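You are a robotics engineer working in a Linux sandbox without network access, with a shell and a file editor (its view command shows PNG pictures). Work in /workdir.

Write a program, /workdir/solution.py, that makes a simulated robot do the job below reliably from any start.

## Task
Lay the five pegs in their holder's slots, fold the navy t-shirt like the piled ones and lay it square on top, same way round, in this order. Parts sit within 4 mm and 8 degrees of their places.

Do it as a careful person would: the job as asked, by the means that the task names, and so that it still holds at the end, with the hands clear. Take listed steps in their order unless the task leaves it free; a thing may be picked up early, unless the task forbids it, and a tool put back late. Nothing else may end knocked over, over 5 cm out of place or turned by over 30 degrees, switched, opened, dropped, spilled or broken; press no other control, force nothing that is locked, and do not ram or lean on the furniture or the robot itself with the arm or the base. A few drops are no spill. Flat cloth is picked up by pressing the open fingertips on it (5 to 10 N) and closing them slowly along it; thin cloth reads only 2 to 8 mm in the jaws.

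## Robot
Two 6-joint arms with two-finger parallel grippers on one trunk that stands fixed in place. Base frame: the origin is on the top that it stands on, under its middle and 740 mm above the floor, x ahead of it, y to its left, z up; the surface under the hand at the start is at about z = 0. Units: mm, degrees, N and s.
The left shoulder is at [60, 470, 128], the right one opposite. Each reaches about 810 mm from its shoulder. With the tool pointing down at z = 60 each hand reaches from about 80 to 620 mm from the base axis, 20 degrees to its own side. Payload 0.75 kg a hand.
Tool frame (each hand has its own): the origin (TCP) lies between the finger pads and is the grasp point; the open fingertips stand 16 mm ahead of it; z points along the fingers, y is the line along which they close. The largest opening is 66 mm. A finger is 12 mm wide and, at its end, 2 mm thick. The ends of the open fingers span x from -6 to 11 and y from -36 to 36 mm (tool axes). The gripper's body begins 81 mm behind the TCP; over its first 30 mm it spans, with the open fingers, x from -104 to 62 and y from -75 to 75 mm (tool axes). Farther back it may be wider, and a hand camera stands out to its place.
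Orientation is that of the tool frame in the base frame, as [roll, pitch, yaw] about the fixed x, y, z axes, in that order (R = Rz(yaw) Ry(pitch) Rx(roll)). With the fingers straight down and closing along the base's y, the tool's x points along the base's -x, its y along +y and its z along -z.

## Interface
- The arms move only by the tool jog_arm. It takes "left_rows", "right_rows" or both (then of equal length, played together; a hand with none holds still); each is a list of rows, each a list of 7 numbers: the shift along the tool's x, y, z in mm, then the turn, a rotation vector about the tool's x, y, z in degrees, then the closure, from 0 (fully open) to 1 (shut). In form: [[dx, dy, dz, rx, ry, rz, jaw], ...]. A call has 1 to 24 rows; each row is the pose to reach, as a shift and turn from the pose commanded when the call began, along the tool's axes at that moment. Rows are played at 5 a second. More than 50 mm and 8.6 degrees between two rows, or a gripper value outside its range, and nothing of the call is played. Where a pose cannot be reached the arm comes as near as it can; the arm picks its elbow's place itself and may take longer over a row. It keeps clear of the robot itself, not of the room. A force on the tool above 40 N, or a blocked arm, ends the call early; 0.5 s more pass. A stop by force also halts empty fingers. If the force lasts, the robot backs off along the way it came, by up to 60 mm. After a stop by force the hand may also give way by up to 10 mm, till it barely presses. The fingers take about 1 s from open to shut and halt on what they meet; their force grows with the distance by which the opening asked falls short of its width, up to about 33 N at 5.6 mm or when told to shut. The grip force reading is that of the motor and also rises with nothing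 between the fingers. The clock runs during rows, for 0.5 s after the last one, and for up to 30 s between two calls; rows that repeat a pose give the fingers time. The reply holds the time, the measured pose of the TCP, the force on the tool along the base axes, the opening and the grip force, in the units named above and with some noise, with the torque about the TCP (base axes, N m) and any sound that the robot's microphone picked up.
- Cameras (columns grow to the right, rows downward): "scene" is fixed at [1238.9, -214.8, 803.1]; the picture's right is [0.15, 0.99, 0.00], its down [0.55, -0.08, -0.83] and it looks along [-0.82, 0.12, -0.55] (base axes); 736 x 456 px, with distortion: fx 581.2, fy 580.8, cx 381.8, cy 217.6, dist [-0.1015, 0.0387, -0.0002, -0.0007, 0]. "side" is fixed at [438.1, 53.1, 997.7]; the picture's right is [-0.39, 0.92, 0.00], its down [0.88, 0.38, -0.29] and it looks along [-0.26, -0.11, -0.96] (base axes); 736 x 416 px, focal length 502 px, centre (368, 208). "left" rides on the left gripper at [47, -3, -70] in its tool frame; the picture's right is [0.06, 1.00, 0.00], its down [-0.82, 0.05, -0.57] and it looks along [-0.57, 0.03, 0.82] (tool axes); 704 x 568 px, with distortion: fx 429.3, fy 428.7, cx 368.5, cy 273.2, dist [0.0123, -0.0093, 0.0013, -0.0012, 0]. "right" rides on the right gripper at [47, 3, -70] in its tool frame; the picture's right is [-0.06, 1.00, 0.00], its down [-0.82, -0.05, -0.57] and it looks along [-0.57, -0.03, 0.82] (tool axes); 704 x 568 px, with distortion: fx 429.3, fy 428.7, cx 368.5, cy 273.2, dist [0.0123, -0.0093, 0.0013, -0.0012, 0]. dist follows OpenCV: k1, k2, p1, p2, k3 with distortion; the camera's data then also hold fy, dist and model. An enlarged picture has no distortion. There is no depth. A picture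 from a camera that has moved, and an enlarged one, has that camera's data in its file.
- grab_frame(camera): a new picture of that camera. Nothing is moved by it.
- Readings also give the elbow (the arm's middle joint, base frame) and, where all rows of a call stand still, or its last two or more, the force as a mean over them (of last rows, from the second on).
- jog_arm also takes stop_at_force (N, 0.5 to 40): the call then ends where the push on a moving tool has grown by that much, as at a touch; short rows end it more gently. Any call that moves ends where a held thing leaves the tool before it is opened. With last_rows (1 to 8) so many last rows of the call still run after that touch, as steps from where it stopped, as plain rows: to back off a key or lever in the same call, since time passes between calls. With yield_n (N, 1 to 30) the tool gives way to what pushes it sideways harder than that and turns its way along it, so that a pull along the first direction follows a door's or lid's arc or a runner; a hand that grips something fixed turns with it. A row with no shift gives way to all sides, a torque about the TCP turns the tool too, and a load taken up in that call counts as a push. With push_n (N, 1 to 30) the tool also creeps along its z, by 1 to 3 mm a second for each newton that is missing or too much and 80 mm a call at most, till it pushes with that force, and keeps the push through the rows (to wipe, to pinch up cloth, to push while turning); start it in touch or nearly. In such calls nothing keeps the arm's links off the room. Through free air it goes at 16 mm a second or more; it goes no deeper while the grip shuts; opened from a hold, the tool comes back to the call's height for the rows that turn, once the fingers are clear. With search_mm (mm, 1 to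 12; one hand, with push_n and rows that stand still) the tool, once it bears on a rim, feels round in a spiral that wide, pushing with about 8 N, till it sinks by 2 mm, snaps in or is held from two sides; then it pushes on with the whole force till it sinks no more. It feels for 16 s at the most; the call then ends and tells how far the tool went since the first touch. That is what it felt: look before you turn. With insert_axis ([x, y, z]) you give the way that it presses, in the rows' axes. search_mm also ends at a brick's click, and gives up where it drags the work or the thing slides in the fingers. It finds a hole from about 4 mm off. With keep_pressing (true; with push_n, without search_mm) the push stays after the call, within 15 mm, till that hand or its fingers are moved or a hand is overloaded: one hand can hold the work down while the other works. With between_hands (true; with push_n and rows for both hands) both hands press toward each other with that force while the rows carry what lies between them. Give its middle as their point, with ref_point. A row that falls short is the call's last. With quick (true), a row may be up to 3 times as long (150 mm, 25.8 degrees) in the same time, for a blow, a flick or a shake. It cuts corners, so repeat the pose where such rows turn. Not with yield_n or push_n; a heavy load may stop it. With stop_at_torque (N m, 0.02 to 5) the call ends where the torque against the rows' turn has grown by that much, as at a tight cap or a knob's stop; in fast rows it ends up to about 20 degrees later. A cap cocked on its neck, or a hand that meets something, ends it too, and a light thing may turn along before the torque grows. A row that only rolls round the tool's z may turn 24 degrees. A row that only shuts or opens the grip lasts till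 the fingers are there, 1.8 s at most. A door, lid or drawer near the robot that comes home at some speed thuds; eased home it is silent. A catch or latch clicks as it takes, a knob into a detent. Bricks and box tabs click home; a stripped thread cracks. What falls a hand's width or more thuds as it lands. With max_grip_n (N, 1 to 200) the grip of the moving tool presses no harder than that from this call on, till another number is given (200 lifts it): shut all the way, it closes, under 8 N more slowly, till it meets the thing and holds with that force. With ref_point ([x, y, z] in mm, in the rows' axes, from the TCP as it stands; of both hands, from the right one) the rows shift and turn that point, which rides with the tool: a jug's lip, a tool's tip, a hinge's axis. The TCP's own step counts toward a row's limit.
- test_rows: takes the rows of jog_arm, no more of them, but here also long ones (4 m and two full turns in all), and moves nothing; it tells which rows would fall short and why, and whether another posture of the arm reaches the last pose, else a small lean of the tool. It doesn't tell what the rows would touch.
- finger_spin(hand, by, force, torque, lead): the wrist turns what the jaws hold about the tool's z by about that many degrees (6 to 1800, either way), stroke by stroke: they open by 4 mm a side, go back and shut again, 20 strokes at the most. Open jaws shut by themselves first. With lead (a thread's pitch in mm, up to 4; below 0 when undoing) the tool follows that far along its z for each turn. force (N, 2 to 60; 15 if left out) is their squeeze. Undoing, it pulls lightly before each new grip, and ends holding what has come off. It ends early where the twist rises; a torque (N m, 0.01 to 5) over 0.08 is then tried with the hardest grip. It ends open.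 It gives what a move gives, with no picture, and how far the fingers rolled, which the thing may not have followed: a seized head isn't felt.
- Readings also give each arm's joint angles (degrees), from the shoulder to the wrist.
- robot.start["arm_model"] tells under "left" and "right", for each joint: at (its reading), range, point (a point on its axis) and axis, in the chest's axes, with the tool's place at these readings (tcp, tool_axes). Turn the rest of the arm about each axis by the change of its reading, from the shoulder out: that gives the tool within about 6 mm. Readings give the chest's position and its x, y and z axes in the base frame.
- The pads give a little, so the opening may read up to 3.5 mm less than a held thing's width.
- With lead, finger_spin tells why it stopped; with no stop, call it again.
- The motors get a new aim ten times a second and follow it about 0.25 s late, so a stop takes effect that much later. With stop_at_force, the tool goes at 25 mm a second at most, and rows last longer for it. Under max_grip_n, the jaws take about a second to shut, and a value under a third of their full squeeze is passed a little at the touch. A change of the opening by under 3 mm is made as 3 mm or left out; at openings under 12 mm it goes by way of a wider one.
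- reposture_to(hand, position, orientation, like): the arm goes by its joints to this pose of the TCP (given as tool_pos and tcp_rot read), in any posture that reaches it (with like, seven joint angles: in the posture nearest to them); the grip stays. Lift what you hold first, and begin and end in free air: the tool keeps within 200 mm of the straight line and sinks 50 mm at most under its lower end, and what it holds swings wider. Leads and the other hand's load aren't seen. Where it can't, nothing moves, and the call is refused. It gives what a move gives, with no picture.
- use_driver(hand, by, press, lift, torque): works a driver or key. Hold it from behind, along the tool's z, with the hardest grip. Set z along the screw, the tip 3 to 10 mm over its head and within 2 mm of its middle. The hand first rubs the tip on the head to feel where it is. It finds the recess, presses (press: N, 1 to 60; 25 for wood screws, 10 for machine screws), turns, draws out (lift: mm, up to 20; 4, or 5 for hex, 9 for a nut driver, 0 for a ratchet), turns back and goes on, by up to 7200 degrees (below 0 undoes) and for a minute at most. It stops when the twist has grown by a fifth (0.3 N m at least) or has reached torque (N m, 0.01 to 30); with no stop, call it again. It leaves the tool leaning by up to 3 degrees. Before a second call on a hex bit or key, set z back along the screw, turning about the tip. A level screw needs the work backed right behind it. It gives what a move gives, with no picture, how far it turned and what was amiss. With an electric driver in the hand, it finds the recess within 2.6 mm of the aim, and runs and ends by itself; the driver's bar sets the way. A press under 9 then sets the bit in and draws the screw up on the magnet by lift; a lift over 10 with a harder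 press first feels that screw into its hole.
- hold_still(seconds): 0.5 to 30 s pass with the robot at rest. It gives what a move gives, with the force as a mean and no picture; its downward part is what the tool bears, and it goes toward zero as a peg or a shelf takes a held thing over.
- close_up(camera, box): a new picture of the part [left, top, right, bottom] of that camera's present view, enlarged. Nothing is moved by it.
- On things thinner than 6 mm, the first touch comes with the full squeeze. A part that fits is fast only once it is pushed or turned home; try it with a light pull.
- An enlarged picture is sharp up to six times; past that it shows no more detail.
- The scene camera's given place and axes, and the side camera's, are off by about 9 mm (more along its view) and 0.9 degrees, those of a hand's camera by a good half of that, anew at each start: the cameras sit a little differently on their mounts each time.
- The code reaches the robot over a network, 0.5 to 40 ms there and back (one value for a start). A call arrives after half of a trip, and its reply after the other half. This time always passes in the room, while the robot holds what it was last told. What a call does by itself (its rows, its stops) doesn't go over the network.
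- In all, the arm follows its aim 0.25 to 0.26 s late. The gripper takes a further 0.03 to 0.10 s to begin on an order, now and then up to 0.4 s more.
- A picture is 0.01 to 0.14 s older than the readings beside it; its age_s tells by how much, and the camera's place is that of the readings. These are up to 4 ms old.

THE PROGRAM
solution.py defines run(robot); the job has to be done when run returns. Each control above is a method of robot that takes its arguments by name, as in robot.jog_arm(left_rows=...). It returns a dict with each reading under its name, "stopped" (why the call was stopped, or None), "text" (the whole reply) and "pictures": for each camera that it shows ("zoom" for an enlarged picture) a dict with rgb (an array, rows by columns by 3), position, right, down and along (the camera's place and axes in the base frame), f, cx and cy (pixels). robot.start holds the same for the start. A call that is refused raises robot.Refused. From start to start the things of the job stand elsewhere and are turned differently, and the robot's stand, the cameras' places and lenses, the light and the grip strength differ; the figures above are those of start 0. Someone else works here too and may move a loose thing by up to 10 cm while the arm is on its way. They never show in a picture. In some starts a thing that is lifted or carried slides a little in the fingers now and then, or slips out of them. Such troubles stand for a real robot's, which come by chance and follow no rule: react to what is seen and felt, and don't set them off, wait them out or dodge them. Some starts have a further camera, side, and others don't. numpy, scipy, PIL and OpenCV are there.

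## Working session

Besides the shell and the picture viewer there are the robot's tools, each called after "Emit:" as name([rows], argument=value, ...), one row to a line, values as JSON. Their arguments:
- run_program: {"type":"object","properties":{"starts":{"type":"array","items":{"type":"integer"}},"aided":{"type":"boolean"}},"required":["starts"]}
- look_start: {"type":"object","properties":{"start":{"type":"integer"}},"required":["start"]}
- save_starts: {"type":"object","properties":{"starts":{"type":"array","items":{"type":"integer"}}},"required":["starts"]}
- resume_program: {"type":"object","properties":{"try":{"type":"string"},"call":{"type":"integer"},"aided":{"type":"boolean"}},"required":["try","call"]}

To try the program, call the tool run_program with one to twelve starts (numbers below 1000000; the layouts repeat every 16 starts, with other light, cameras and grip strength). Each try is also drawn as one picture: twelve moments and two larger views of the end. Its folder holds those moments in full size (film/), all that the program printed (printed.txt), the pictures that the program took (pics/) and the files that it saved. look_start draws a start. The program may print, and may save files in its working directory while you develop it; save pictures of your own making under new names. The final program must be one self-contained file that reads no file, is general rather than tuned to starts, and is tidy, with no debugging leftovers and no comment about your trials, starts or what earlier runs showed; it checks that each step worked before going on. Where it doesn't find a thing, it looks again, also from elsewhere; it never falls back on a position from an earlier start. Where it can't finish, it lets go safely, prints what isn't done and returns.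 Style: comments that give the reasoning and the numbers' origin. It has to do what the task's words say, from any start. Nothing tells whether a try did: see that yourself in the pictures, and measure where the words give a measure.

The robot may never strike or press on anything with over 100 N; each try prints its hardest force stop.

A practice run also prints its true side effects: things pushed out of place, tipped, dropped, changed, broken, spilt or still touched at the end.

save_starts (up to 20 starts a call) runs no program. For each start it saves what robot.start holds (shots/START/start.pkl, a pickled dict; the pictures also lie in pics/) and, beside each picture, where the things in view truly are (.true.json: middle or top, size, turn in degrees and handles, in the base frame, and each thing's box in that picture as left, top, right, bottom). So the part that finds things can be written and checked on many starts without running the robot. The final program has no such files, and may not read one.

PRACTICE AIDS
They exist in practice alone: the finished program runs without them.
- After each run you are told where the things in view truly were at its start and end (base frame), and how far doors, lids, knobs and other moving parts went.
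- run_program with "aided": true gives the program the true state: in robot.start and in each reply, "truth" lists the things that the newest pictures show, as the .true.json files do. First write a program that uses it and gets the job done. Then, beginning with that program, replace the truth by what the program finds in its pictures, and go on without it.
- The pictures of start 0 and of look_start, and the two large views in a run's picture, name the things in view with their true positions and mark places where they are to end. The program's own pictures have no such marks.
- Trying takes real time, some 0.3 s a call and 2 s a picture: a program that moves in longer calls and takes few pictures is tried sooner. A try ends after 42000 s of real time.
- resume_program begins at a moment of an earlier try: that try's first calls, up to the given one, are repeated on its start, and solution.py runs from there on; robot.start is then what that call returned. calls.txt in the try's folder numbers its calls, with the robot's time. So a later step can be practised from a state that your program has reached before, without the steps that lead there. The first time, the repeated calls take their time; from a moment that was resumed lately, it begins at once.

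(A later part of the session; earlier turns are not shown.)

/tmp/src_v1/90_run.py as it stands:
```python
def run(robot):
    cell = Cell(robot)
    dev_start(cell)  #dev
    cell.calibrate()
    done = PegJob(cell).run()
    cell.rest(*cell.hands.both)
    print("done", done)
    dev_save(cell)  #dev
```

View /workdir/v/m1.png

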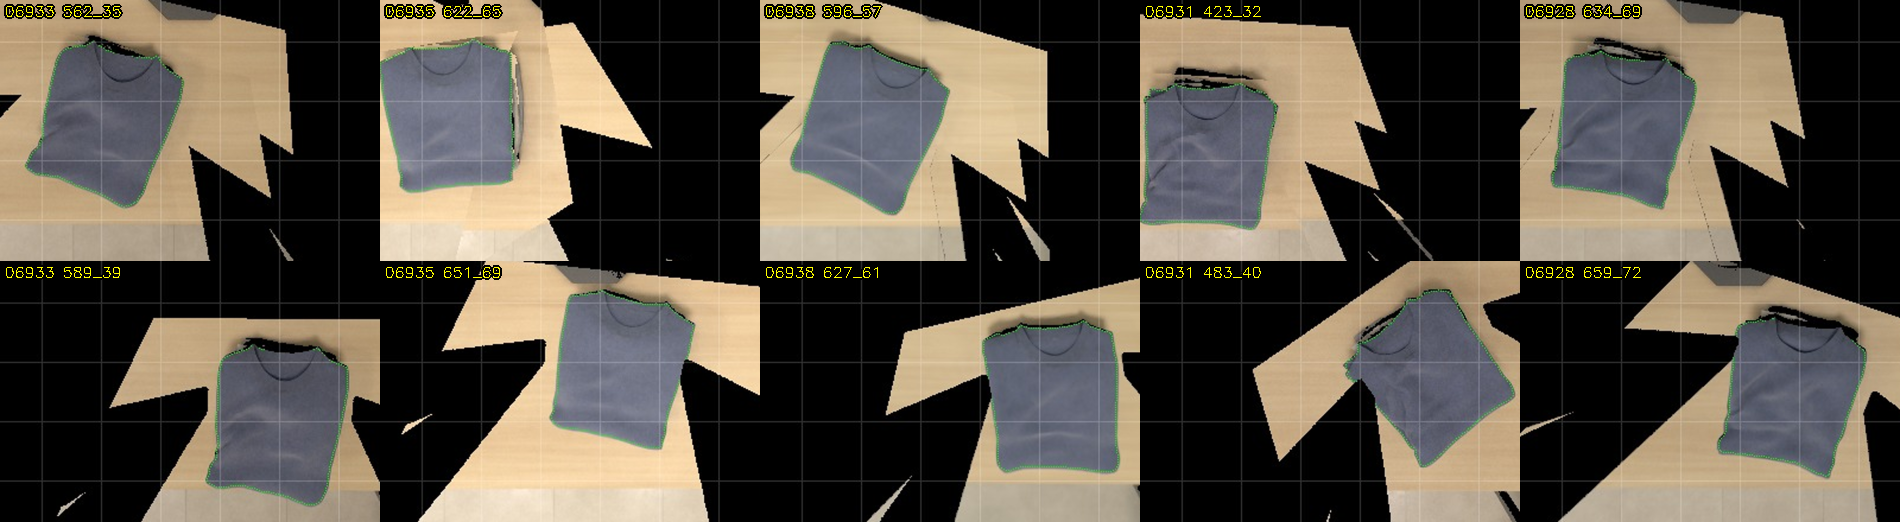

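```bash
cd /workdir && ls && wc -l src/*.py
```

```text
__pycache__
exp
pics
runs
shots
solution.py
src
src_bak_053
src_bak_055
src_bak_057
src_bak_064
src_bak_066
src_bak_068
start0
tools
v
    90 src/10_geometry.py
   302 src/20_arm.py
   373 src/30_sight.py
   242 src/40_calibration.py
   373 src/50_pegs.py
   162 src/60_cloth_sight.py
   241 src/70_slide.py
   547 src/80_shirt.py
    26 src/90_run.py
   110 src/dev.py
  2466 total
```

```bash
cd /workdir && sed -n 1,420p src/80_shirt.py
```

```text
# --------------------------------------------------------------------- shirt

def cloth_grip(arm, place, yaw, opening, lean=24, z=0.0):
    """The step for a pinch. Leaning fingers raise a thicker ridge than upright ones."""
    for angle in sorted(range(-20, 52, 2), key=lambda angle: abs(angle - lean)):
        if all(arm.reaches(tool_pose(at_height(place, z + above), yaw, angle * toward(yaw)))
               for above in (-8, 40)):
            return step(at_height(place, z), yaw, angle * toward(yaw), opening)
    raise Setback(f"the {arm.name} hand cannot reach the shirt")


def arch(start, end, height, z_end, legs=6):
    """Steps along a half ellipse between two places, which turns a flap of cloth over."""
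    turns = np.linspace(0, np.pi, legs + 1)[1:]
    return [step(at_height(start[:2] + (end[:2] - start[:2]) * (1 - np.cos(turn)) / 2,
                           max(height * np.sin(turn), z_end))) for turn in turns]


class ClothHands:
    """Pinching, carrying and letting go of cloth."""

    def __init__(self, cell):
        self.cell, self.hands, self.eyes = cell, cell.hands, cell.eyes

    def look_from(self, steps, z=4.0):
        """A chart from these hands' cameras; the scene camera fills in what they miss."""
        self.hands.move({arm: [self.cell.rise_step(arm, 90), pose_step, step(rows=2)]
                         for arm, pose_step in steps.items()}, stride=46)
        return Chart([self.eyes.look(name) for name in [arm.name for arm in steps] + ["scene"]], z)

    def survey_step(self, arm, lean=0):
        return step((335, arm.side * 225, 360), -90 * arm.side, (0, -arm.side * lean), FULL_OPENING)

    def survey(self, z=4.0, lean=0):
        """The middle of the table, each side edge of the shirt from the hand that faces it.

        Upright the hands see out to the sleeves; leaning they see all of the midline.
        """
        return self.look_from({arm: self.survey_step(arm, lean) for arm in self.hands.both}, z)

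    def come_down(self, grips, high=60):
        """Bring the fingertips from above to where they nearly touch the cloth."""
        self.hands.move({arm: [self.cell.rise_step(arm, high), raised(grip, high), raised(grip, 16)]
                         for arm, grip in grips.items()}, stride=46)
        self.hands.move({arm: [raised(grip, 7)] for arm, grip in grips.items()})

    def wipe(self, grips, ends):
        """Press the fingertips on the cloth and slide it, till they are at these places."""
        self.come_down(grips)
        rows = max(norm(ends[arm] - arm.tip[:2]) for arm in grips) / 12
        slides = {arm: step(at_height(ends[arm], arm.aim["tip"][2]), rows=rows) for arm in grips}
        self.hands.press({arm: [step(rows=3), slide] for arm, slide in slides.items()}, 5)
        self.hands.move({arm: [step(arm.tip + (0, 0, 70))] for arm in grips})

    def pinch(self, grips, least=1.5):
        """Press the open fingertips on the cloth and close them; True once all hold some.

        One layer reads 2 mm in the jaws, and less than that slips out.
        """
        for high in (60, 30, 30):
            self.come_down(grips, high)
            # The push needs a row more for each millimetre that a hand has stopped too high.
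            # Closing by 10 mm a row is slow enough to gather the cloth.
            wait = np.clip(2 + max(arm.miss()[2] for arm in grips), 2, 12)
            rows = np.ceil((max(grip["opening"] for grip in grips.values()) - 16) / 10.5)
            self.hands.press({arm: [step(rows=wait), step(opening=16, rows=rows)]
                              for arm in grips}, 7)
            self.hands.move({arm: [step(opening=0, rows=2)] for arm in grips})
            log("  pinch", [(arm.name, arm.width, arm.tip, arm.tip[:2] - grip["tip"][:2], round(norm(grip["lean"]))) for arm, grip in grips.items()])  #dev
            grips = {arm: dict(grip, opening=min(grip["opening"] + 6, 60))
                     for arm, grip in grips.items() if arm.width < least}
            if not grips:
                return True
            self.hands.move({arm: [raised(step(arm.aim["tip"], opening=grip["opening"], rows=3), 6)]
                             for arm, grip in grips.items()})
        return False

    def take_corner(self, arm, place, way, yaw, z=0.0):
        """Pinch the corner that lies farthest along a heading, from about this yaw.

        place is where to look for it first. Returns how far from it the hand holds the cloth.
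        """
        for _ in range(6):
            chart = self.look_from({arm: self.over_corner(arm, place, yaw)}, z + 4)
            expected, place = place, utmost(chart.cloth(), way)
            log("  corner", arm.name, expected, place, truth_shirt())  #dev
            if norm(place - expected) < 60:  # or else it is looked at again from nearer
                self.pinch({arm: cloth_grip(arm, *chart.grip_near(place, yaw, 46), 46, z=z)})
                if self.holds(arm):
                    return norm(arm.tip[:2] - place)
        raise Setback("a corner of the shirt cannot be picked up")

    def over_corner(self, arm, place, yaw):
        target = place + 25 * toward(yaw)
        for distance in (170, 230, 300):
            pose_step = vantage(arm, target, distance, wrap(yaw - arm.bearing(target)))
            if pose_step:
                return pose_step
        return step(at_height(place, 170), yaw, (0, 0), FULL_OPENING)

    def holds(self, arm):
        return arm.aim["opening"] < 1 and arm.width > 0.6

    def carry(self, paths, stride=40.0, **options):
        """Move with the cloth, and make sure that it comes along."""
        if not (self.hands.move(paths, stride, **options) and all(map(self.holds, paths))):
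            raise Setback("the shirt slipped out of the fingers")

    def lay(self, paths, stride=40.0):
        """The same for a path that ends on the table, where a slip does no harm."""
        if not self.hands.move(paths, stride) and any(
                norm(arm.tip - path[-1]["tip"]) > 60 for arm, path in paths.items()):
            raise Setback("the shirt slipped out of the fingers")

    def release(self, *arms, sweep=(0, 0, 0)):
        """Open the fingers, brush the pinched ridge over by sweep, and rise."""
        self.hands.move({arm: [step(opening=30 if any(sweep) else 44, rows=3),
                               step(arm.aim["tip"] + sweep, rows=3 if any(sweep) else 1),
                               step(arm.aim["tip"] + sweep + (0, 0, 70))] for arm in arms})

    def abreast(self, pose, span, lean, *legs):
        """Paths for both hands, facing each other across a pose's x axis.

        lean is along that axis and toward each other. A leg is x, z and, for a pause, rows.
        """
        return {arm: [step(carry(pose, (x, arm.side * span / 2, z)), yaw_of(pose) - 90 * arm.side,
                           pose[:2, :2] @ (lean[0], -arm.side * lean[1]), rows=max(rows, default=1))
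                      for x, z, *rows in legs] for arm in self.hands.both}


class ShirtJob:
    """Spreads the shirt face down midway between the arms, folds it and stacks it.

    Cloth keeps its shape only between two hands, and the pile lies where only the left
    one reaches. So the pile is slid nearer for the stacking, and slid back afterwards.
    """

    HALF_WIDTH, LENGTH = 98.0, 228.0  # a piled shirt has 107 and 244; folds relax outward
    CLEAR = 297.0  # a sleeve reaches 260 mm from the middle
    HEM = 82.0  # of the spread shirt, which just fits between the pole and the table's edge

    def __init__(self, cell, holder_pose):
        self.cell, self.hands, self.cloth = cell, cell.hands, ClothHands(cell)
        self.left, self.right = cell.left, cell.right
        self.chart = self.cloth.survey()
        table = self.chart.table()
        self.front = Chart.PLACES[table][:, 0].max()
        log("table", self.front, Chart.PLACES[table][:, 1].min())  #dev
        self.pile = Pile(cell, table)
        self.holder = Holder(cell, table, holder_pose)
        self.frame = None  # of the spread shirt, as for SHIRT_OUTLINE
        self.lead = (self.right, -90)  # which hand starts the spreading, at which end of the shirt

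    def run(self):
        """True once a look shows the folded shirt square on the pile."""
        for _ in range(12):
            try:
                self.make_room()
                dev_stage(self, "room")  #dev
                self.spread()
                dev_stage(self, "spread")  #dev
                self.fold_sides()
                dev_stage(self, "sides")  #dev
                self.fold_in_half()
                dev_stage(self, "half")  #dev
                self.fetch_pile()
                dev_stage(self, "fetch")  #dev
                self.stack()
                dev_stage(self, "stack")  #dev
                self.check_stack()
                return True
            except Setback as setback:
                print("Shirt:", setback)
                self.put_down()
                self.chart = self.cloth.survey()
                if dev_stage(self, "bad"): return False  #dev
        return False

    def put_down(self):
        """Trail what is still held onto the middle of the table, each side toward its own arm."""
        holding = [arm for arm in (self.right, self.left) if self.cloth.holds(arm)][:1]
        for arm in self.hands.both:
            if arm not in holding:
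                self.cloth.release(arm)
                self.cell.rest(arm)
        for arm in holding:
            self.hands.go(arm, self.cell.rise_step(arm, 200),
                          step((330, -120 * arm.side, 560), -60 * arm.side, (0, 0)),
                          step((330, 170 * arm.side, 70)), stride=46)
            self.cloth.release(arm)

    def make_room(self):
        self.cell.rest(self.left)
        self.holder.slide(lambda corners: corners.imag.max(-1) + self.CLEAR, self.chart.shirt)
        if self.pile.pose is None:
            self.pile.locate()

    # ---- spreading

    def spread(self):
        """Lay the shirt flat and face down.

        The lowest point of a hanging shirt is a corner. So the hands take it by turns,
        until the shirt has its full length between them.
        """
        (arm, way), self.lead = self.lead, (self.right, -90)
        if norm(utmost(self.chart.cloth(), way) - arm.shoulder[:2]) > 700:
            self.hand_over(self.hands.other(arm), way)
            way = 90 * arm.side
        bites = {arm: self.take_utmost(arm, way)}
        for _ in range(6):
            self.trail(arm)
            arm = self.hands.other(arm)
            bites[arm] = self.cloth.take_corner(arm, np.array([330.0, -10 * arm.side]),
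                                                90 * arm.side, -90 * arm.side)
            log("  chord", norm(self.left.tip - self.right.tip))  #dev
            if norm(self.left.tip - self.right.tip) > 395:  # some 430 for a whole diagonal
                break
        self.lay_out(self.find_sleeves(bites))
        if self.lies_face_up():
            self.hand_over(self.left, 90)  # with the sleeves in the other hands it lands face down
            raise Setback("the shirt lies face up")

    def take_utmost(self, arm, way):
        """Pinch what sticks out farthest along a heading, with the camera clear of the heap."""
        corner = utmost(self.chart.cloth(), way)
        self.cell.rest(self.hands.other(arm))
        yaw = arm.bearing(corner)
        if norm(corner - arm.shoulder[:2]) < 600:
            yaw += np.clip(wrap(way + 180 - yaw), -70, 70)
        on_pile = np.all(np.abs(within(self.pile.pose, corner)) < Pile.HALF + 50)
        return self.cloth.take_corner(arm, corner, way, yaw, Pile.TOP * on_pile)

    def hand_over(self, arm, way):
        """Bring what lies farthest along a heading to the other hand's side."""
        self.take_utmost(arm, way)
        side = arm.side
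        self.cloth.carry({arm: [
            self.cell.rise_step(arm, 120), step((330, 200 * side, 350), -60 * side, (0, 0)),
            step((330, 250 * side, 560)), step((330, -150 * side, 50))]}, stride=46)
        self.cloth.release(arm)
        self.chart = self.cloth.survey()

    def trail(self, arm):
        """Hang the shirt from one hand and trail it down, its lowest corner toward the other."""
        other, side = self.hands.other(arm), arm.side
        if self.cloth.holds(other):
            self.cloth.release(other)
            self.cell.rest(other)
        self.cloth.carry({arm: [
            self.cell.rise_step(arm, 120), step((330, -60 * side, 350), -60 * side, (0, 0)),
            step((330, -120 * side, 600)), step(rows=2)]}, stride=46)
        # It hangs some 530 mm long from a corner, and less from a fold. Its end follows the
        # hand half a second late, and has to be under way when it touches, or it crumples.
        length = 600 - self.hanging(330)[:, 0].min()
        log("  length", length, truth_shirt())  #dev
        scale = 1 if length > 470 else max(length / 530, 0.55)
        self.cloth.carry({arm: [step((330, 0, 550 * scale), rows=4),
                                step((330, 335 * side * scale, 330 * scale), lean=(0, -50 * side),
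                                     rows=11 * scale)]}, stride=46)
        self.pile.cover = None

        def in_the_way(corners):
            return self.CLEAR - corners.imag.min(-1)
        if arm is self.right and in_the_way(self.pile.corners_at(self.pile.pose)) > 12:
            self.pile.slide(in_the_way, Chart([self.cell.eyes.look("scene")]).shirt)

    def hanging(self, x):
        """The places, as z and y, that the shirt covers where it hangs at this x."""
        return Chart([self.cell.eyes.look("scene")], 0, frame((x, 0, 0), (0, -90, 0))).cloth()

    def find_sleeves(self, bites, done=()):
        """Regrip until the shirt hangs by both sleeves. Returns the span of the hands.

        Held by a sleeve and the opposite hem corner and laid toward the robot, the shirt
        shows its other sleeve, always with the same face up. Each hand takes its sleeve in
        that way; then neither sleeve is twisted, and the collar hangs on the far side.
        """
        for _ in range(8):
            span = np.clip(528 - sum(bites.values()), 430, 485)  # 528 from cuff to cuff
            log("  span", span, bites.values())  #dev
            free = self.hang_between(span)
            if free:
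                self.lay(span + 25, (480, 400), (480, 380, 4), (170, 50))  # the diagonal is longer
                self.check_unrolled()
                corner, done = (np.array([460.0, 120 * free.side]), 35, -115), {*done, free}
            else:
                free = next((arm for arm in self.hands.both if arm not in done), None)
                if not free:
                    return span
                self.lay(span, (190, 385), (240, 340), (470, 150), (480, 50))
                corner = (np.array([210.0, 165 * free.side]), 135, -90)
            self.cloth.release(free)
            place, way, yaw = corner
            bites[free] = self.cloth.take_corner(free, place, way * free.side, yaw * free.side)
        raise Setback("the shirt's sleeves are not to be found")

    def check_unrolled(self):
        """A shirt that is wound round the line between the hands lands short of x = 460.

        No regrip along that line unwinds it, but hanging by its loose end does. A sleeve
        lands on its own hand's side, and a hem corner a little across the middle.
        """
        x, y = utmost(Chart([self.cell.eyes.look("scene")]).cloth(), 0)
        log("  loose end", x, y, truth_shirt())  #dev
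        if x < 420:
            self.cloth.release(*self.hands.both)
            self.lead = (self.left if (y > 0) == (abs(y) > 100) else self.right, 0)
            raise Setback("the shirt hangs rolled up")

    def lay(self, span, *legs):
        """Carry the shirt between the hands, midway between the arms."""
        self.cloth.carry(self.cloth.abreast(np.eye(4), span, (0, 30), *legs), stride=43)

    def hang_between(self, span):
        """Stretch the shirt between the hands. Returns the hand that has a hem corner, if any."""
        x, z = 250, 420  # the hem hangs 370 mm below the sleeves
        self.cloth.carry({arm: [step(arm.tip + (0, 0, 40))] for arm in self.hands.both})
        self.lay(span, (x + 40, z), (x, z), (x, z, 2))
        # From both sleeves it is 340 mm wide down to the hem, and seems less while it swings.
        # From a diagonal it tapers toward the free sleeve, on the side of the hem corner.
        for _ in range(2):
            self.lay(span, (x, z, 2))
            places = self.hanging(x)
            heights = places[:, 0] - places[:, 0].min()
            width = np.mean([(heights == height).sum() for height in (40, 50, 60)]) * Chart.CELL
            log("HANG", round(width), utmost(places, 180), truth_shirt())  #dev
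            if width > 270:
                return None
            if width < 230:
                break
        return self.left if places[heights < 30, 1].mean() > 0 else self.right

    def lay_out(self, span):
        """Lay the shirt away from the robot, hem first, and draw it smooth from both ends.

        The collar hangs 130 mm below the hands. They go no farther once it touches, or it
        would be overrun; that leaves a pleat across the chest.
        """
        self.lay(span, (72, 420), (72, 420, 3), (72, 372), (112, 330), (380, 135), (365, 25))
        self.cloth.release(*self.hands.both)
        self.chart = self.cloth.survey()
        log("LAID", truth_shirt())  #dev
        for _ in range(3):
            self.draw_by_shoulders()
            self.draw_by_hem()
            self.frame = flat((self.HEM + 485, 0), 0)
            misfit = self.misfit(SHIRT_OUTLINE, lean=0)
            if misfit < 10:
                return
            if misfit > 40:  # more than a pleat
                break
        raise Setback("the shirt does not lie flat")

    def draw_by_shoulders(self):
        """Just beyond the table's edge, a collar that is tucked under falls out.

        The cuffs have to stay 35 mm short of that edge, lest the whole shirt slide off.
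        """
        self.frame, cuffs = np.eye(4), max(utmost(self.chart.cloth(), way)[0] for way in (90, -90))
        # Both fingers stand on the cloth, between the shoulder's edge and the pleat.
        places = {arm: self.border(np.array([300.0, 85 * arm.side]), 0) + (-29, 6 * arm.side)
                  for arm in self.hands.both}
        held = self.take(places, (-90, 90), 40, lean=30)
        end = self.front + min(-8, *(x - cuffs - 35 for x, _ in held.values()))
        log("  cuffs", cuffs, held.values(), end)  #dev
        self.cloth.lay({arm: [step((x + 25, y, 50)), step((end, y + 3 * arm.side, 65)),
                              step(rows=2), step((end, y + 3 * arm.side, 16))]
                        for arm, (x, y) in held.items()}, stride=28)
        self.cloth.release(*self.hands.both)

    def draw_by_hem(self):
        """Slide the shirt back onto the table, square and midway between the arms."""
        places = self.cloth.survey().cloth()
        log("DRAWN", truth_shirt())  #dev
        corners = {arm: utmost(places, 140 * arm.side) + (21, -23 * arm.side)
                   for arm in self.hands.both}
        span = norm(corners[self.left] - corners[self.right]) + 16  # leaning fingers drift inward
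        self.cloth.wipe({arm: cloth_grip(arm, place, -90 * arm.side, 16, 20)
                         for arm, place in corners.items()},
                        {arm: np.array([self.HEM + 18, arm.side * span / 2]) for arm in corners})

    def lies_face_up(self):
        """The edge of the front neckline shows as a dark line from beyond the collar."""
        collar = self.frame @ frame((0, 0, 3))
        darkness = []
        for arm in self.hands.both:
            pose_step = vantage(arm, placed(collar, (-30, 0)), 200, -80 * arm.side)
            view = self.cell.view_from(arm, pose_step or self.cloth.survey_step(arm, 11))
            darkness.append(neckline(view, collar))
            log("FACE", arm.name, view.pose[:3, 3], darkness[-1])  #dev
            self.hands.go(arm, self.cloth.survey_step(arm), stride=46)
        return np.mean(darkness) > 0.05

    def misfit(self, outline, lean=11):
        """Find the shirt's frame anew. Returns how near 90 % of its edge is to an outline."""
        self.chart = self.cloth.survey(6 if lean else 4, lean)
        edge = self.chart.edge(self.chart.shirt, self.chart.known)
        if len(edge) < 80:
            raise Setback("the shirt is not to be seen")
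        self.frame, misses = fit_outline(edge, outline, [self.frame])
        log("CHECK", self.frame[:2, 3], round(yaw_of(self.frame), 1), np.percentile(misses, [50, 80, 90, 100]), truth_shirt())  #dev
        return np.percentile(misses, 90)

    # ---- folding; places are in the shirt's frame

    def border(self, place, way):
        """Where the cloth ends, going from a place along a heading."""
        places = within(self.frame @ flat(place, way), self.chart.cloth())
        along = places[np.abs(places[:, 1]) < 4, 0]
        return place + along.max(initial=0) * toward(way)

    def take(self, places, yaws, opening, lean=24, z=0.0, least=1.5):
        """Pinch at each hand's place. Returns the places at which they have the cloth."""
        grips = {arm: cloth_grip(arm, placed(self.frame, place), yaw_of(self.frame) + yaw,
                                 opening, lean, z)
                 for (arm, place), yaw in zip(places.items(), yaws)}
        if not self.cloth.pinch(grips, least):
            raise Setback("the shirt's edge cannot be picked up")
        return {arm: within(self.frame, arm.tip) for arm in places}
```

```bash
cd /workdir && sed -n 420,550p src/80_shirt.py && cat src/90_run.py && cat src/dev.py
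```

```text
        return {arm: within(self.frame, arm.tip) for arm in places}

    def turn_in(self, arm, edge, flat_edge, yaw, bite, height, z_end, sweep):
        """Turn a side edge over, so that the fold runs at a piled shirt's half width.

        It goes to the mirror image of flat_edge. One finger comes down 9 mm outside the edge
        and the other bite inside it; they slide some 6 mm forward as they press.
        """
        side = arm.side
        self.take({arm: edge - (0, side * (bite - 9) / 2) - 6 * toward(yaw)}, [yaw], bite + 9,
                  least=0.8)
        end = placed(self.frame, flat_edge * (1, -1) + (0, side * (2 * self.HALF_WIDTH + bite)))
        self.cloth.lay({arm: arch(arm.tip, end, height, z_end)}, stride=28)
        self.cloth.release(arm, sweep=-side * sweep * self.frame[:3, 1])
        self.hands.go(arm, self.cloth.survey_step(arm), stride=46)

    def cuffs(self):
        places = within(self.frame, self.chart.cloth())
        return {arm: utmost(places, 80 * arm.side) - (7, 0) for arm in self.hands.both}

    def fold_sides(self):
        """The hem corners go first, since a sleeve that is turned in curls its hem corner."""
        flat_cuffs = self.cuffs()
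        hem = self.border(np.array([-400.0, 0]), 180)[0]
        for arm in self.hands.both:
            edge = self.border(np.array([hem + 24, 0]), 90 * arm.side) - (10, 0)
            log("  hem corner", edge)  #dev
            # Going 16 mm toward the collar spares the side seam from dragging the sleeve.
            self.turn_in(arm, edge, edge + (16, 0), 180, 26, 70, 14, 36)
        self.chart = self.cloth.survey()
        cuffs = self.cuffs()
        log("  cuffs", flat_cuffs.values(), cuffs.values(), truth_shirt())  #dev
        for arm, z_end, sweep in ((self.right, 14, 36), (self.left, 22, 30)):
            self.turn_in(arm, cuffs[arm], flat_cuffs[arm], 0, 34, 105, z_end, sweep)
        if self.misfit(self.folded(473)) > 12:
            raise Setback("the shirt's sides are not folded straight")

    def end_grips(self, x, from_end, from_side):
        """Places in both corners of the end that lies toward the robot from x."""
        ends = {arm: self.border(np.array([x, 70.0 * arm.side]), 180) for arm in self.hands.both}
        sides = {arm: self.border(end + (25, 0), 90 * arm.side) for arm, end in ends.items()}
        return {arm: side - (25 - from_end, from_side * arm.side) for arm, side in sides.items()}

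    def fold_in_half(self):
        """Lay the hem over onto the collar.

        The pinch curls the hem back. Kept taut both ways and let go in the air, the curl
        springs open, and reaches 45 mm beyond the fingers.
        """
        held = self.take(self.end_grips(-400, 10, 8), (-90, 90), 40, lean=28, least=2.2)
        log("  held", held.values())  #dev
        start, span = np.mean(list(held.values()), axis=0), norm(self.left.tip - self.right.tip)
        legs = [leg["tip"][::2] for leg in arch(start, np.array([-27.0, 0]), 215, 32, 8)]
        self.cloth.lay(self.cloth.abreast(self.frame, span + 20, (-20, 42), *legs), stride=35)
        self.cloth.release(*self.hands.both, sweep=20 * self.frame[:3, 0])
        self.check_packet()

    def check_packet(self):
        if self.misfit(self.folded(self.LENGTH)) > 15:
            raise Setback("the shirt is not folded square")

    def folded(self, length):
        """The shirt's outline with its sides turned in; it tapers a little toward the hem."""
        width = self.HALF_WIDTH + 6
        return mirrored([(-10, 20), (0, 56), (-25, width), (-length, width - length / 25)])

    # ---- stacking

    def out_of_reach(self, corners):
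        """By how much a pile with these corners misses a place where both hands can work."""
        near, far = corners[..., 2], corners[..., 3]
        misses = (abs(far - number(self.right.shoulder)) - 735,  # the right arm's reach, leaning
                  175 - near.real,  # room for the right hand beside the pole
                  3 * (np.abs(np.angle(far - near, deg=True) + 8) - 15))
        return sum(np.maximum(miss, 0) for miss in misses)

    def fetch_pile(self):
        self.cell.rest(self.right)
        if self.pile.slide(self.out_of_reach, self.chart.shirt) > 40:
            raise Setback("the pile cannot be brought within reach of both hands")
        self.check_packet()

    def stack(self):
        """Lift the packet by its fold and lay it collar first on the pile, which turns it over."""
        grips = self.end_grips(-150, 12, 14)
        held = self.take(grips, (-90, 90), 46, lean=20, z=3, least=3)
        middle = np.mean(list(held.values()), axis=0)
        span = norm(self.left.tip - self.right.tip) + 16
        length = 12 - np.mean([x for x, _ in grips.values()])
        log("  held", held.values(), length, span)  #dev
        # Going toward the collar as it rises peels the packet off the table.
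        lift = self.cloth.abreast(self.frame @ flat(middle, 0), span, (0, 20),
                                  (25, 90), (90, 200), (110, 280), (60, 320))
        # Legs from the collar's place, as shares of what hangs below the fingers. They follow
        # the curve of a chain that is as taut as the friction of its laid part allows.
        collar = self.pile.pose @ flat((-length / 2, middle[1]), 0, Pile.TOP)
        shares = np.array([(-0.07, 1.2), (-0.07, 1.03), (0.13, 0.92), (0.38, 0.76), (0.62, 0.55),
                           (0.84, 0.31), (0.95, 0.16)])
        above, *legs = shares * (length - 18)
        hang = self.cloth.abreast(collar, span, (0, 20), above, (*above, 3))
        self.cloth.carry({arm: lift[arm] + hang[arm] for arm in held}, stride=35)
        dev_snap("scene")  #dev
        self.cloth.lay(self.cloth.abreast(collar, span, (-25, 30), *legs), stride=28)
        dev_zoom((*self.pile.pose[:2, 3], 50))  #dev
        self.cloth.release(*self.hands.both, sweep=20 * collar[:3, 0])

    def check_stack(self):
        """The task allows 25 mm in size and at the edges, and 15 mm for what sticks out."""
        self.cell.rest(self.right)
        edge = self.pile.learn_cover()
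        # With the corners of its collar a piled shirt reaches 9 mm farther than its outline.
        misses = np.array([edge.min(0), edge.max(0)]) - np.outer((-1, 1), Pile.HALF) + (9, 0)
        sticks_out = max(bulge(edge, way) for way in (0, 90, -90))
        log("STACK", misses.ravel(), misses[1] - misses[0], sticks_out, truth_shirt(), truth_of(self.pile), truth_box())  #dev
        dev_zoom((*self.pile.pose[:2, 3], 50))  #dev
        if max(np.abs(misses).max(), np.abs(misses[1] - misses[0]).max()) > 25 or sticks_out > 15:
            raise Setback("the shirt does not lie square on the pile")

    def tidy(self):
        """Slide back what was slid aside. Returns the names of what is not back."""
        missing = []
        for slider in (self.pile, self.holder):
            self.cell.rest(self.hands.other(slider.arm))
            if not slider.slide_home():
                missing.append(slider.NAME)
        return missing



# ------------------------------------------------------------------- the job

def run(robot):
    cell = Cell(robot)
    dev_start(cell)  #dev
    peg_step, shirt_step = "laying the pegs in their slots", "folding and stacking the shirt"
    undone = [peg_step, shirt_step]
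    try:
        cell.calibrate()
        pegs = PegJob(cell)
        if pegs.run():
            undone.remove(peg_step)
            dev_save(cell, holder=pegs.holder)  #dev
            shirt = ShirtJob(cell, pegs.holder)
            if shirt.run():
                undone.remove(shirt_step)
            undone += [f"sliding the {name} back" for name in shirt.tidy()]
            pegs.holder = shirt.holder.pose
            if not pegs.run():  # they have to have stayed in their slots
                undone.append(peg_step)
    except (Setback, robot.Refused) as trouble:
        print("Stopped:", trouble)
        cell.let_go()
    cell.rest(*cell.hands.both)
    print("Not done: " + "; ".join(undone) if undone else "All done.")
# ---- development only
import time, pickle, builtins
np.set_printoptions(precision=1, suppress=True, linewidth=220)
LOG=open('log.txt','w',buffering=1); T0=time.time(); DEV={}
def log(*a): LOG.write(' '.join(map(str,a))+'\n')
def print(*a): builtins.print(*a); log('PRINT',*a)
def log_move(arm,reply,n):
    extra=[l for l in reply['text'].split('\n') if not l.startswith(('clock','left_','right_','chest','left joints','right joints')) and 'stops so far' not in l]
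    log(f"    t={reply['clock']} w={time.time()-T0:.0f} #{DEV.get('calls')} n={n} {arm.name[0]} tip={arm.tip} miss={arm.miss()} F={arm.force} w={arm.width}",*(['!!',reply['stopped'],extra] if reply['stopped'] or extra else []))
class Spy:
    def __init__(s,robot): s._r=robot
    def __getattr__(s,k):
        v=getattr(s._r,k)
        if k in('start','Refused'): return v
        def call(**kw):
            r=v(**kw); DEV['calls']=DEV.get('calls',0)+1
            if r.get('truth'):
                for t in r['truth']:
                    if t['name']!='line peg': DEV[t['name']]=t
                DEV['truth']=r['truth']
            if k in('grab_frame','close_up'): log('    pic',DEV['calls'],kw['camera'])
            return r
        return call
def dev_start(cell):
    DEV["cell"]=cell
    cell.robot=cell.hands.robot=cell.eyes.robot=Spy(cell.robot); DEV['truth0']=DEV['truth']=cell.robot.start.get('truth') or []
    for t in DEV['truth']: DEV[t['name']]=t
def truth_near(pose):
    T=[t for t in DEV['truth'] if t['name']=='line peg']
    if T:
        t=min(T,key=lambda t:norm(pose[:2,3]-t['centre'][:2])); return 'err',pose[:2,3]-t['centre'][:2],round(wrap(yaw_of(pose)-t['yaw']),1)
def log_calibration(cell):
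    for c in cell.eyes.cameras.values(): log('CAL',c.name,c.errors,c.wood.round(2).tolist(),c in cell.eyes.fingertips)
    for k,(kind,p) in enumerate(cell.eyes.landmarks):
        T=[t for t in DEV['truth0'] if t['name']==('line peg' if kind=='peg' else 'peg holder')]
        t=min(T,key=lambda t:norm(p[:2]-t['centre'][:2])) if T else None
        log('CAL',kind,p,[sum(s[1]==k and s[0].camera is c for s in cell.eyes.sightings) for c in cell.eyes.cameras.values()],'err',t and p[:2]-t['centre'][:2])
def dev_save(cell,name='state',**more):
    pickle.dump(dict(arms={a.name:dict(errors=a.errors,trim=a.trim,friction=a.friction,command=a.command,aim=a.aim,mount=a.mount) for a in cell.hands.both},
        cams={n:dict(errors=c.errors,wood_samples=c.wood_samples,fingers=c.fingers) for n,c in cell.eyes.cameras.items()},more=more,calls=DEV.get('calls')),open(name+'.pkl','wb'))
    log('friction',(10*cell.right.friction),10*cell.right.trim); log('SAVED',name,'after call',DEV.get('calls'))

def truth_slots():
    H=DEV.get('peg holder')
    if not H: return ''
    h=flat(H['centre'],H['yaw'])
    return 'TRUE '+' '.join('%d,%d,z%d,t%d'%(*carry(inverse(h),t['centre']),t['tilt']) for t in DEV['truth'] if t['name']=='line peg' and np.all(np.abs(carry(inverse(h),t['centre'])[:2])<(55,95)))
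def dev_load(cell,path):
    st=pickle.load(open(path,'rb'))
    for a in cell.hands.both:
        d=st['arms'][a.name]; a.errors[:]=d['errors']; a.trim=d['trim']; a.friction=d.get('friction',a.friction); a.command=d['command']; a.aim=d['aim']; a.mount=d['mount']
    for n,c in cell.eyes.cameras.items():
        d=st['cams'][n]; c.errors[:]=d['errors']; c.wood_samples=d['wood_samples']; c.fingers=d['fingers']
    DEV['calls']=st['calls']
    return st['more']
def chart_picture(chart,views,z,box=None):
    pts=at_height(Chart.PLACES,z) if np.ndim(z)==0 else z; best=np.zeros(pts.shape[:2]); im=np.zeros(pts.shape,'f4')
    for v in views:
        r=pts-v.pose[:3,3]; m=r[...,2]**2/np.linalg.norm(r,axis=-1)**3*(v.sample(v.clear,pts)>.99); im[m>best]=v.sample(v.rgb[...,::-1],pts)[m>best]; best=np.maximum(best,m)
    im=(255*(im.clip(0,255)/255)**.6).astype('u1'); o=im.copy(); o[35::50]=255; o[:,20::50]=255; im=cv2.addWeighted(im,.8,o,.2,0)
    for p in chart.edge(chart.shirt,chart.known): im[int((p[0]-30)/2),int((p[1]+640)/2)]=(0,255,0)
    return im
def log_chart(chart,views,z):
    DEV['charts']=DEV.get('charts',0)+1
    cv2.imwrite(f"chart_{DEV.get('calls',0):03d}_{DEV['charts']:02d}.jpg",chart_picture(chart,views,z),[1,92])
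def truth_of(slider):
    T=sorted([t for t in DEV['truth'] if t['name']==('piled t-shirt' if slider.NAME=='pile' else 'peg holder')],key=lambda t:-t['centre'][2])
    return 'TRUE '+' '.join('(%d,%d,%d)'%(*t['centre'][:2],t['yaw']-90*(slider.NAME=='pile')) for t in T) if T else ''
def truth_shirt():
    t=DEV.get('navy t-shirt')
    return f"TRUE {np.array(t['own_corners']).astype(int).tolist()} {[int(v) for v in t['neck']]} {t['lies_open']} top {t['top_z']}" if t and 'own_corners' in t else ''
def truth_box():
    t=DEV.get('navy t-shirt'); P=sorted([t for t in DEV['truth'] if t['name']=='piled t-shirt'],key=lambda t:-t['centre'][2])
    if not(t and P): return ''
    f=flat(P[0]['centre'],P[0]['yaw']-90); return 'BOX '+str({k:within(f,np.array(t[k])).round().tolist() for k in('corners','own_corners','centre','neck')})
def dev_snap(*names):
    for n in names:
        try: DEV['cell'].robot.grab_frame(camera=n)
        except DEV['cell'].robot.Refused: pass
class Fake:
    def __init__(s,robot):
        s._r=robot; st=dict(robot.start)
        if len(st.get('pictures') or {})<3: st['pictures']=pickle.load(open('/workdir/shots/0/start.pkl','rb'))['pictures']
        s.start=st
    def __getattr__(s,k): return getattr(s._r,k)
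def job_save(job,name):
    sl=lambda s:s and {k:v for k,v in s.__dict__.items() if k in('pose','home','room','cover')}
    dev_save(job.cell,name,job={k:v for k,v in job.__dict__.items() if k not in('cell','hands','cloth','left','right','pile','holder','chart','lead')},lead=(job.lead[0].name,job.lead[1]),pile=sl(job.pile),slider=sl(job.holder),chart={k:v for k,v in job.chart.__dict__.items()})
def job_load(robot,state):
    cell=Cell(Fake(robot)); dev_start(cell); m=dev_load(cell,f'/workdir/runs/{state}.pkl')
    if 'job' not in m: return ShirtJob(cell,m.get('holder'))
    job=ShirtJob.__new__(ShirtJob); job.__dict__.update(m['job'],cell=cell,hands=cell.hands,cloth=ClothHands(cell),left=cell.left,right=cell.right)
    n,w=m.get('lead',('right',-90)); job.lead=(getattr(cell,n),w)
    job.chart=Chart.__new__(Chart); job.chart.__dict__.update(m['chart']); T=(Chart.PLACES[...,0]<job.front)&(Chart.PLACES[...,1]>-525)
    job.pile=Pile(cell,T); job.pile.__dict__.update(m['pile']); job.holder=Holder(cell,T,None); job.holder.__dict__.update(m['slider'])
    return job
def dev_stage(job,name):
    DEV['bad']=DEV.get('bad',0)+(name=='bad'); log('==== DONE',name,'t',job.hands.clock,'w',round(time.time()-T0))
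    job_save(job,name+(str(DEV['bad']) if DEV['bad'] else ''))
    return DEV['bad']>=DEV.get('max_bad',6)
def dev_adopt(job,calls,paths,opening=0):
    DEV['calls']=calls
    for arm,path in paths.items():
        arm.aim={**arm.aim,**path[-1],'opening':np.array(float(opening))}; arm.command=arm.commands_for([arm.aim])[0]
        if opening>60: job.hands.anchor(arm)
def dev_zoom(place,r=160,cam='scene'):
    cell=DEV['cell']; v=cell.eyes.look(cam); p=v.project(np.array(place,float)); k=r*v.pixels_per_mm(np.array(place,float)); h,w=v.rgb.shape[:2]
    box=[int(np.clip(p[0]-k,0,w-20)),int(np.clip(p[1]-.75*k,0,h-20)),int(np.clip(p[0]+k,20,w)),int(np.clip(p[1]+.75*k,20,h))]
    try: cell.robot.close_up(camera=cam,box=box)
    except cell.robot.Refused as e: log('zoom refused',e)
```

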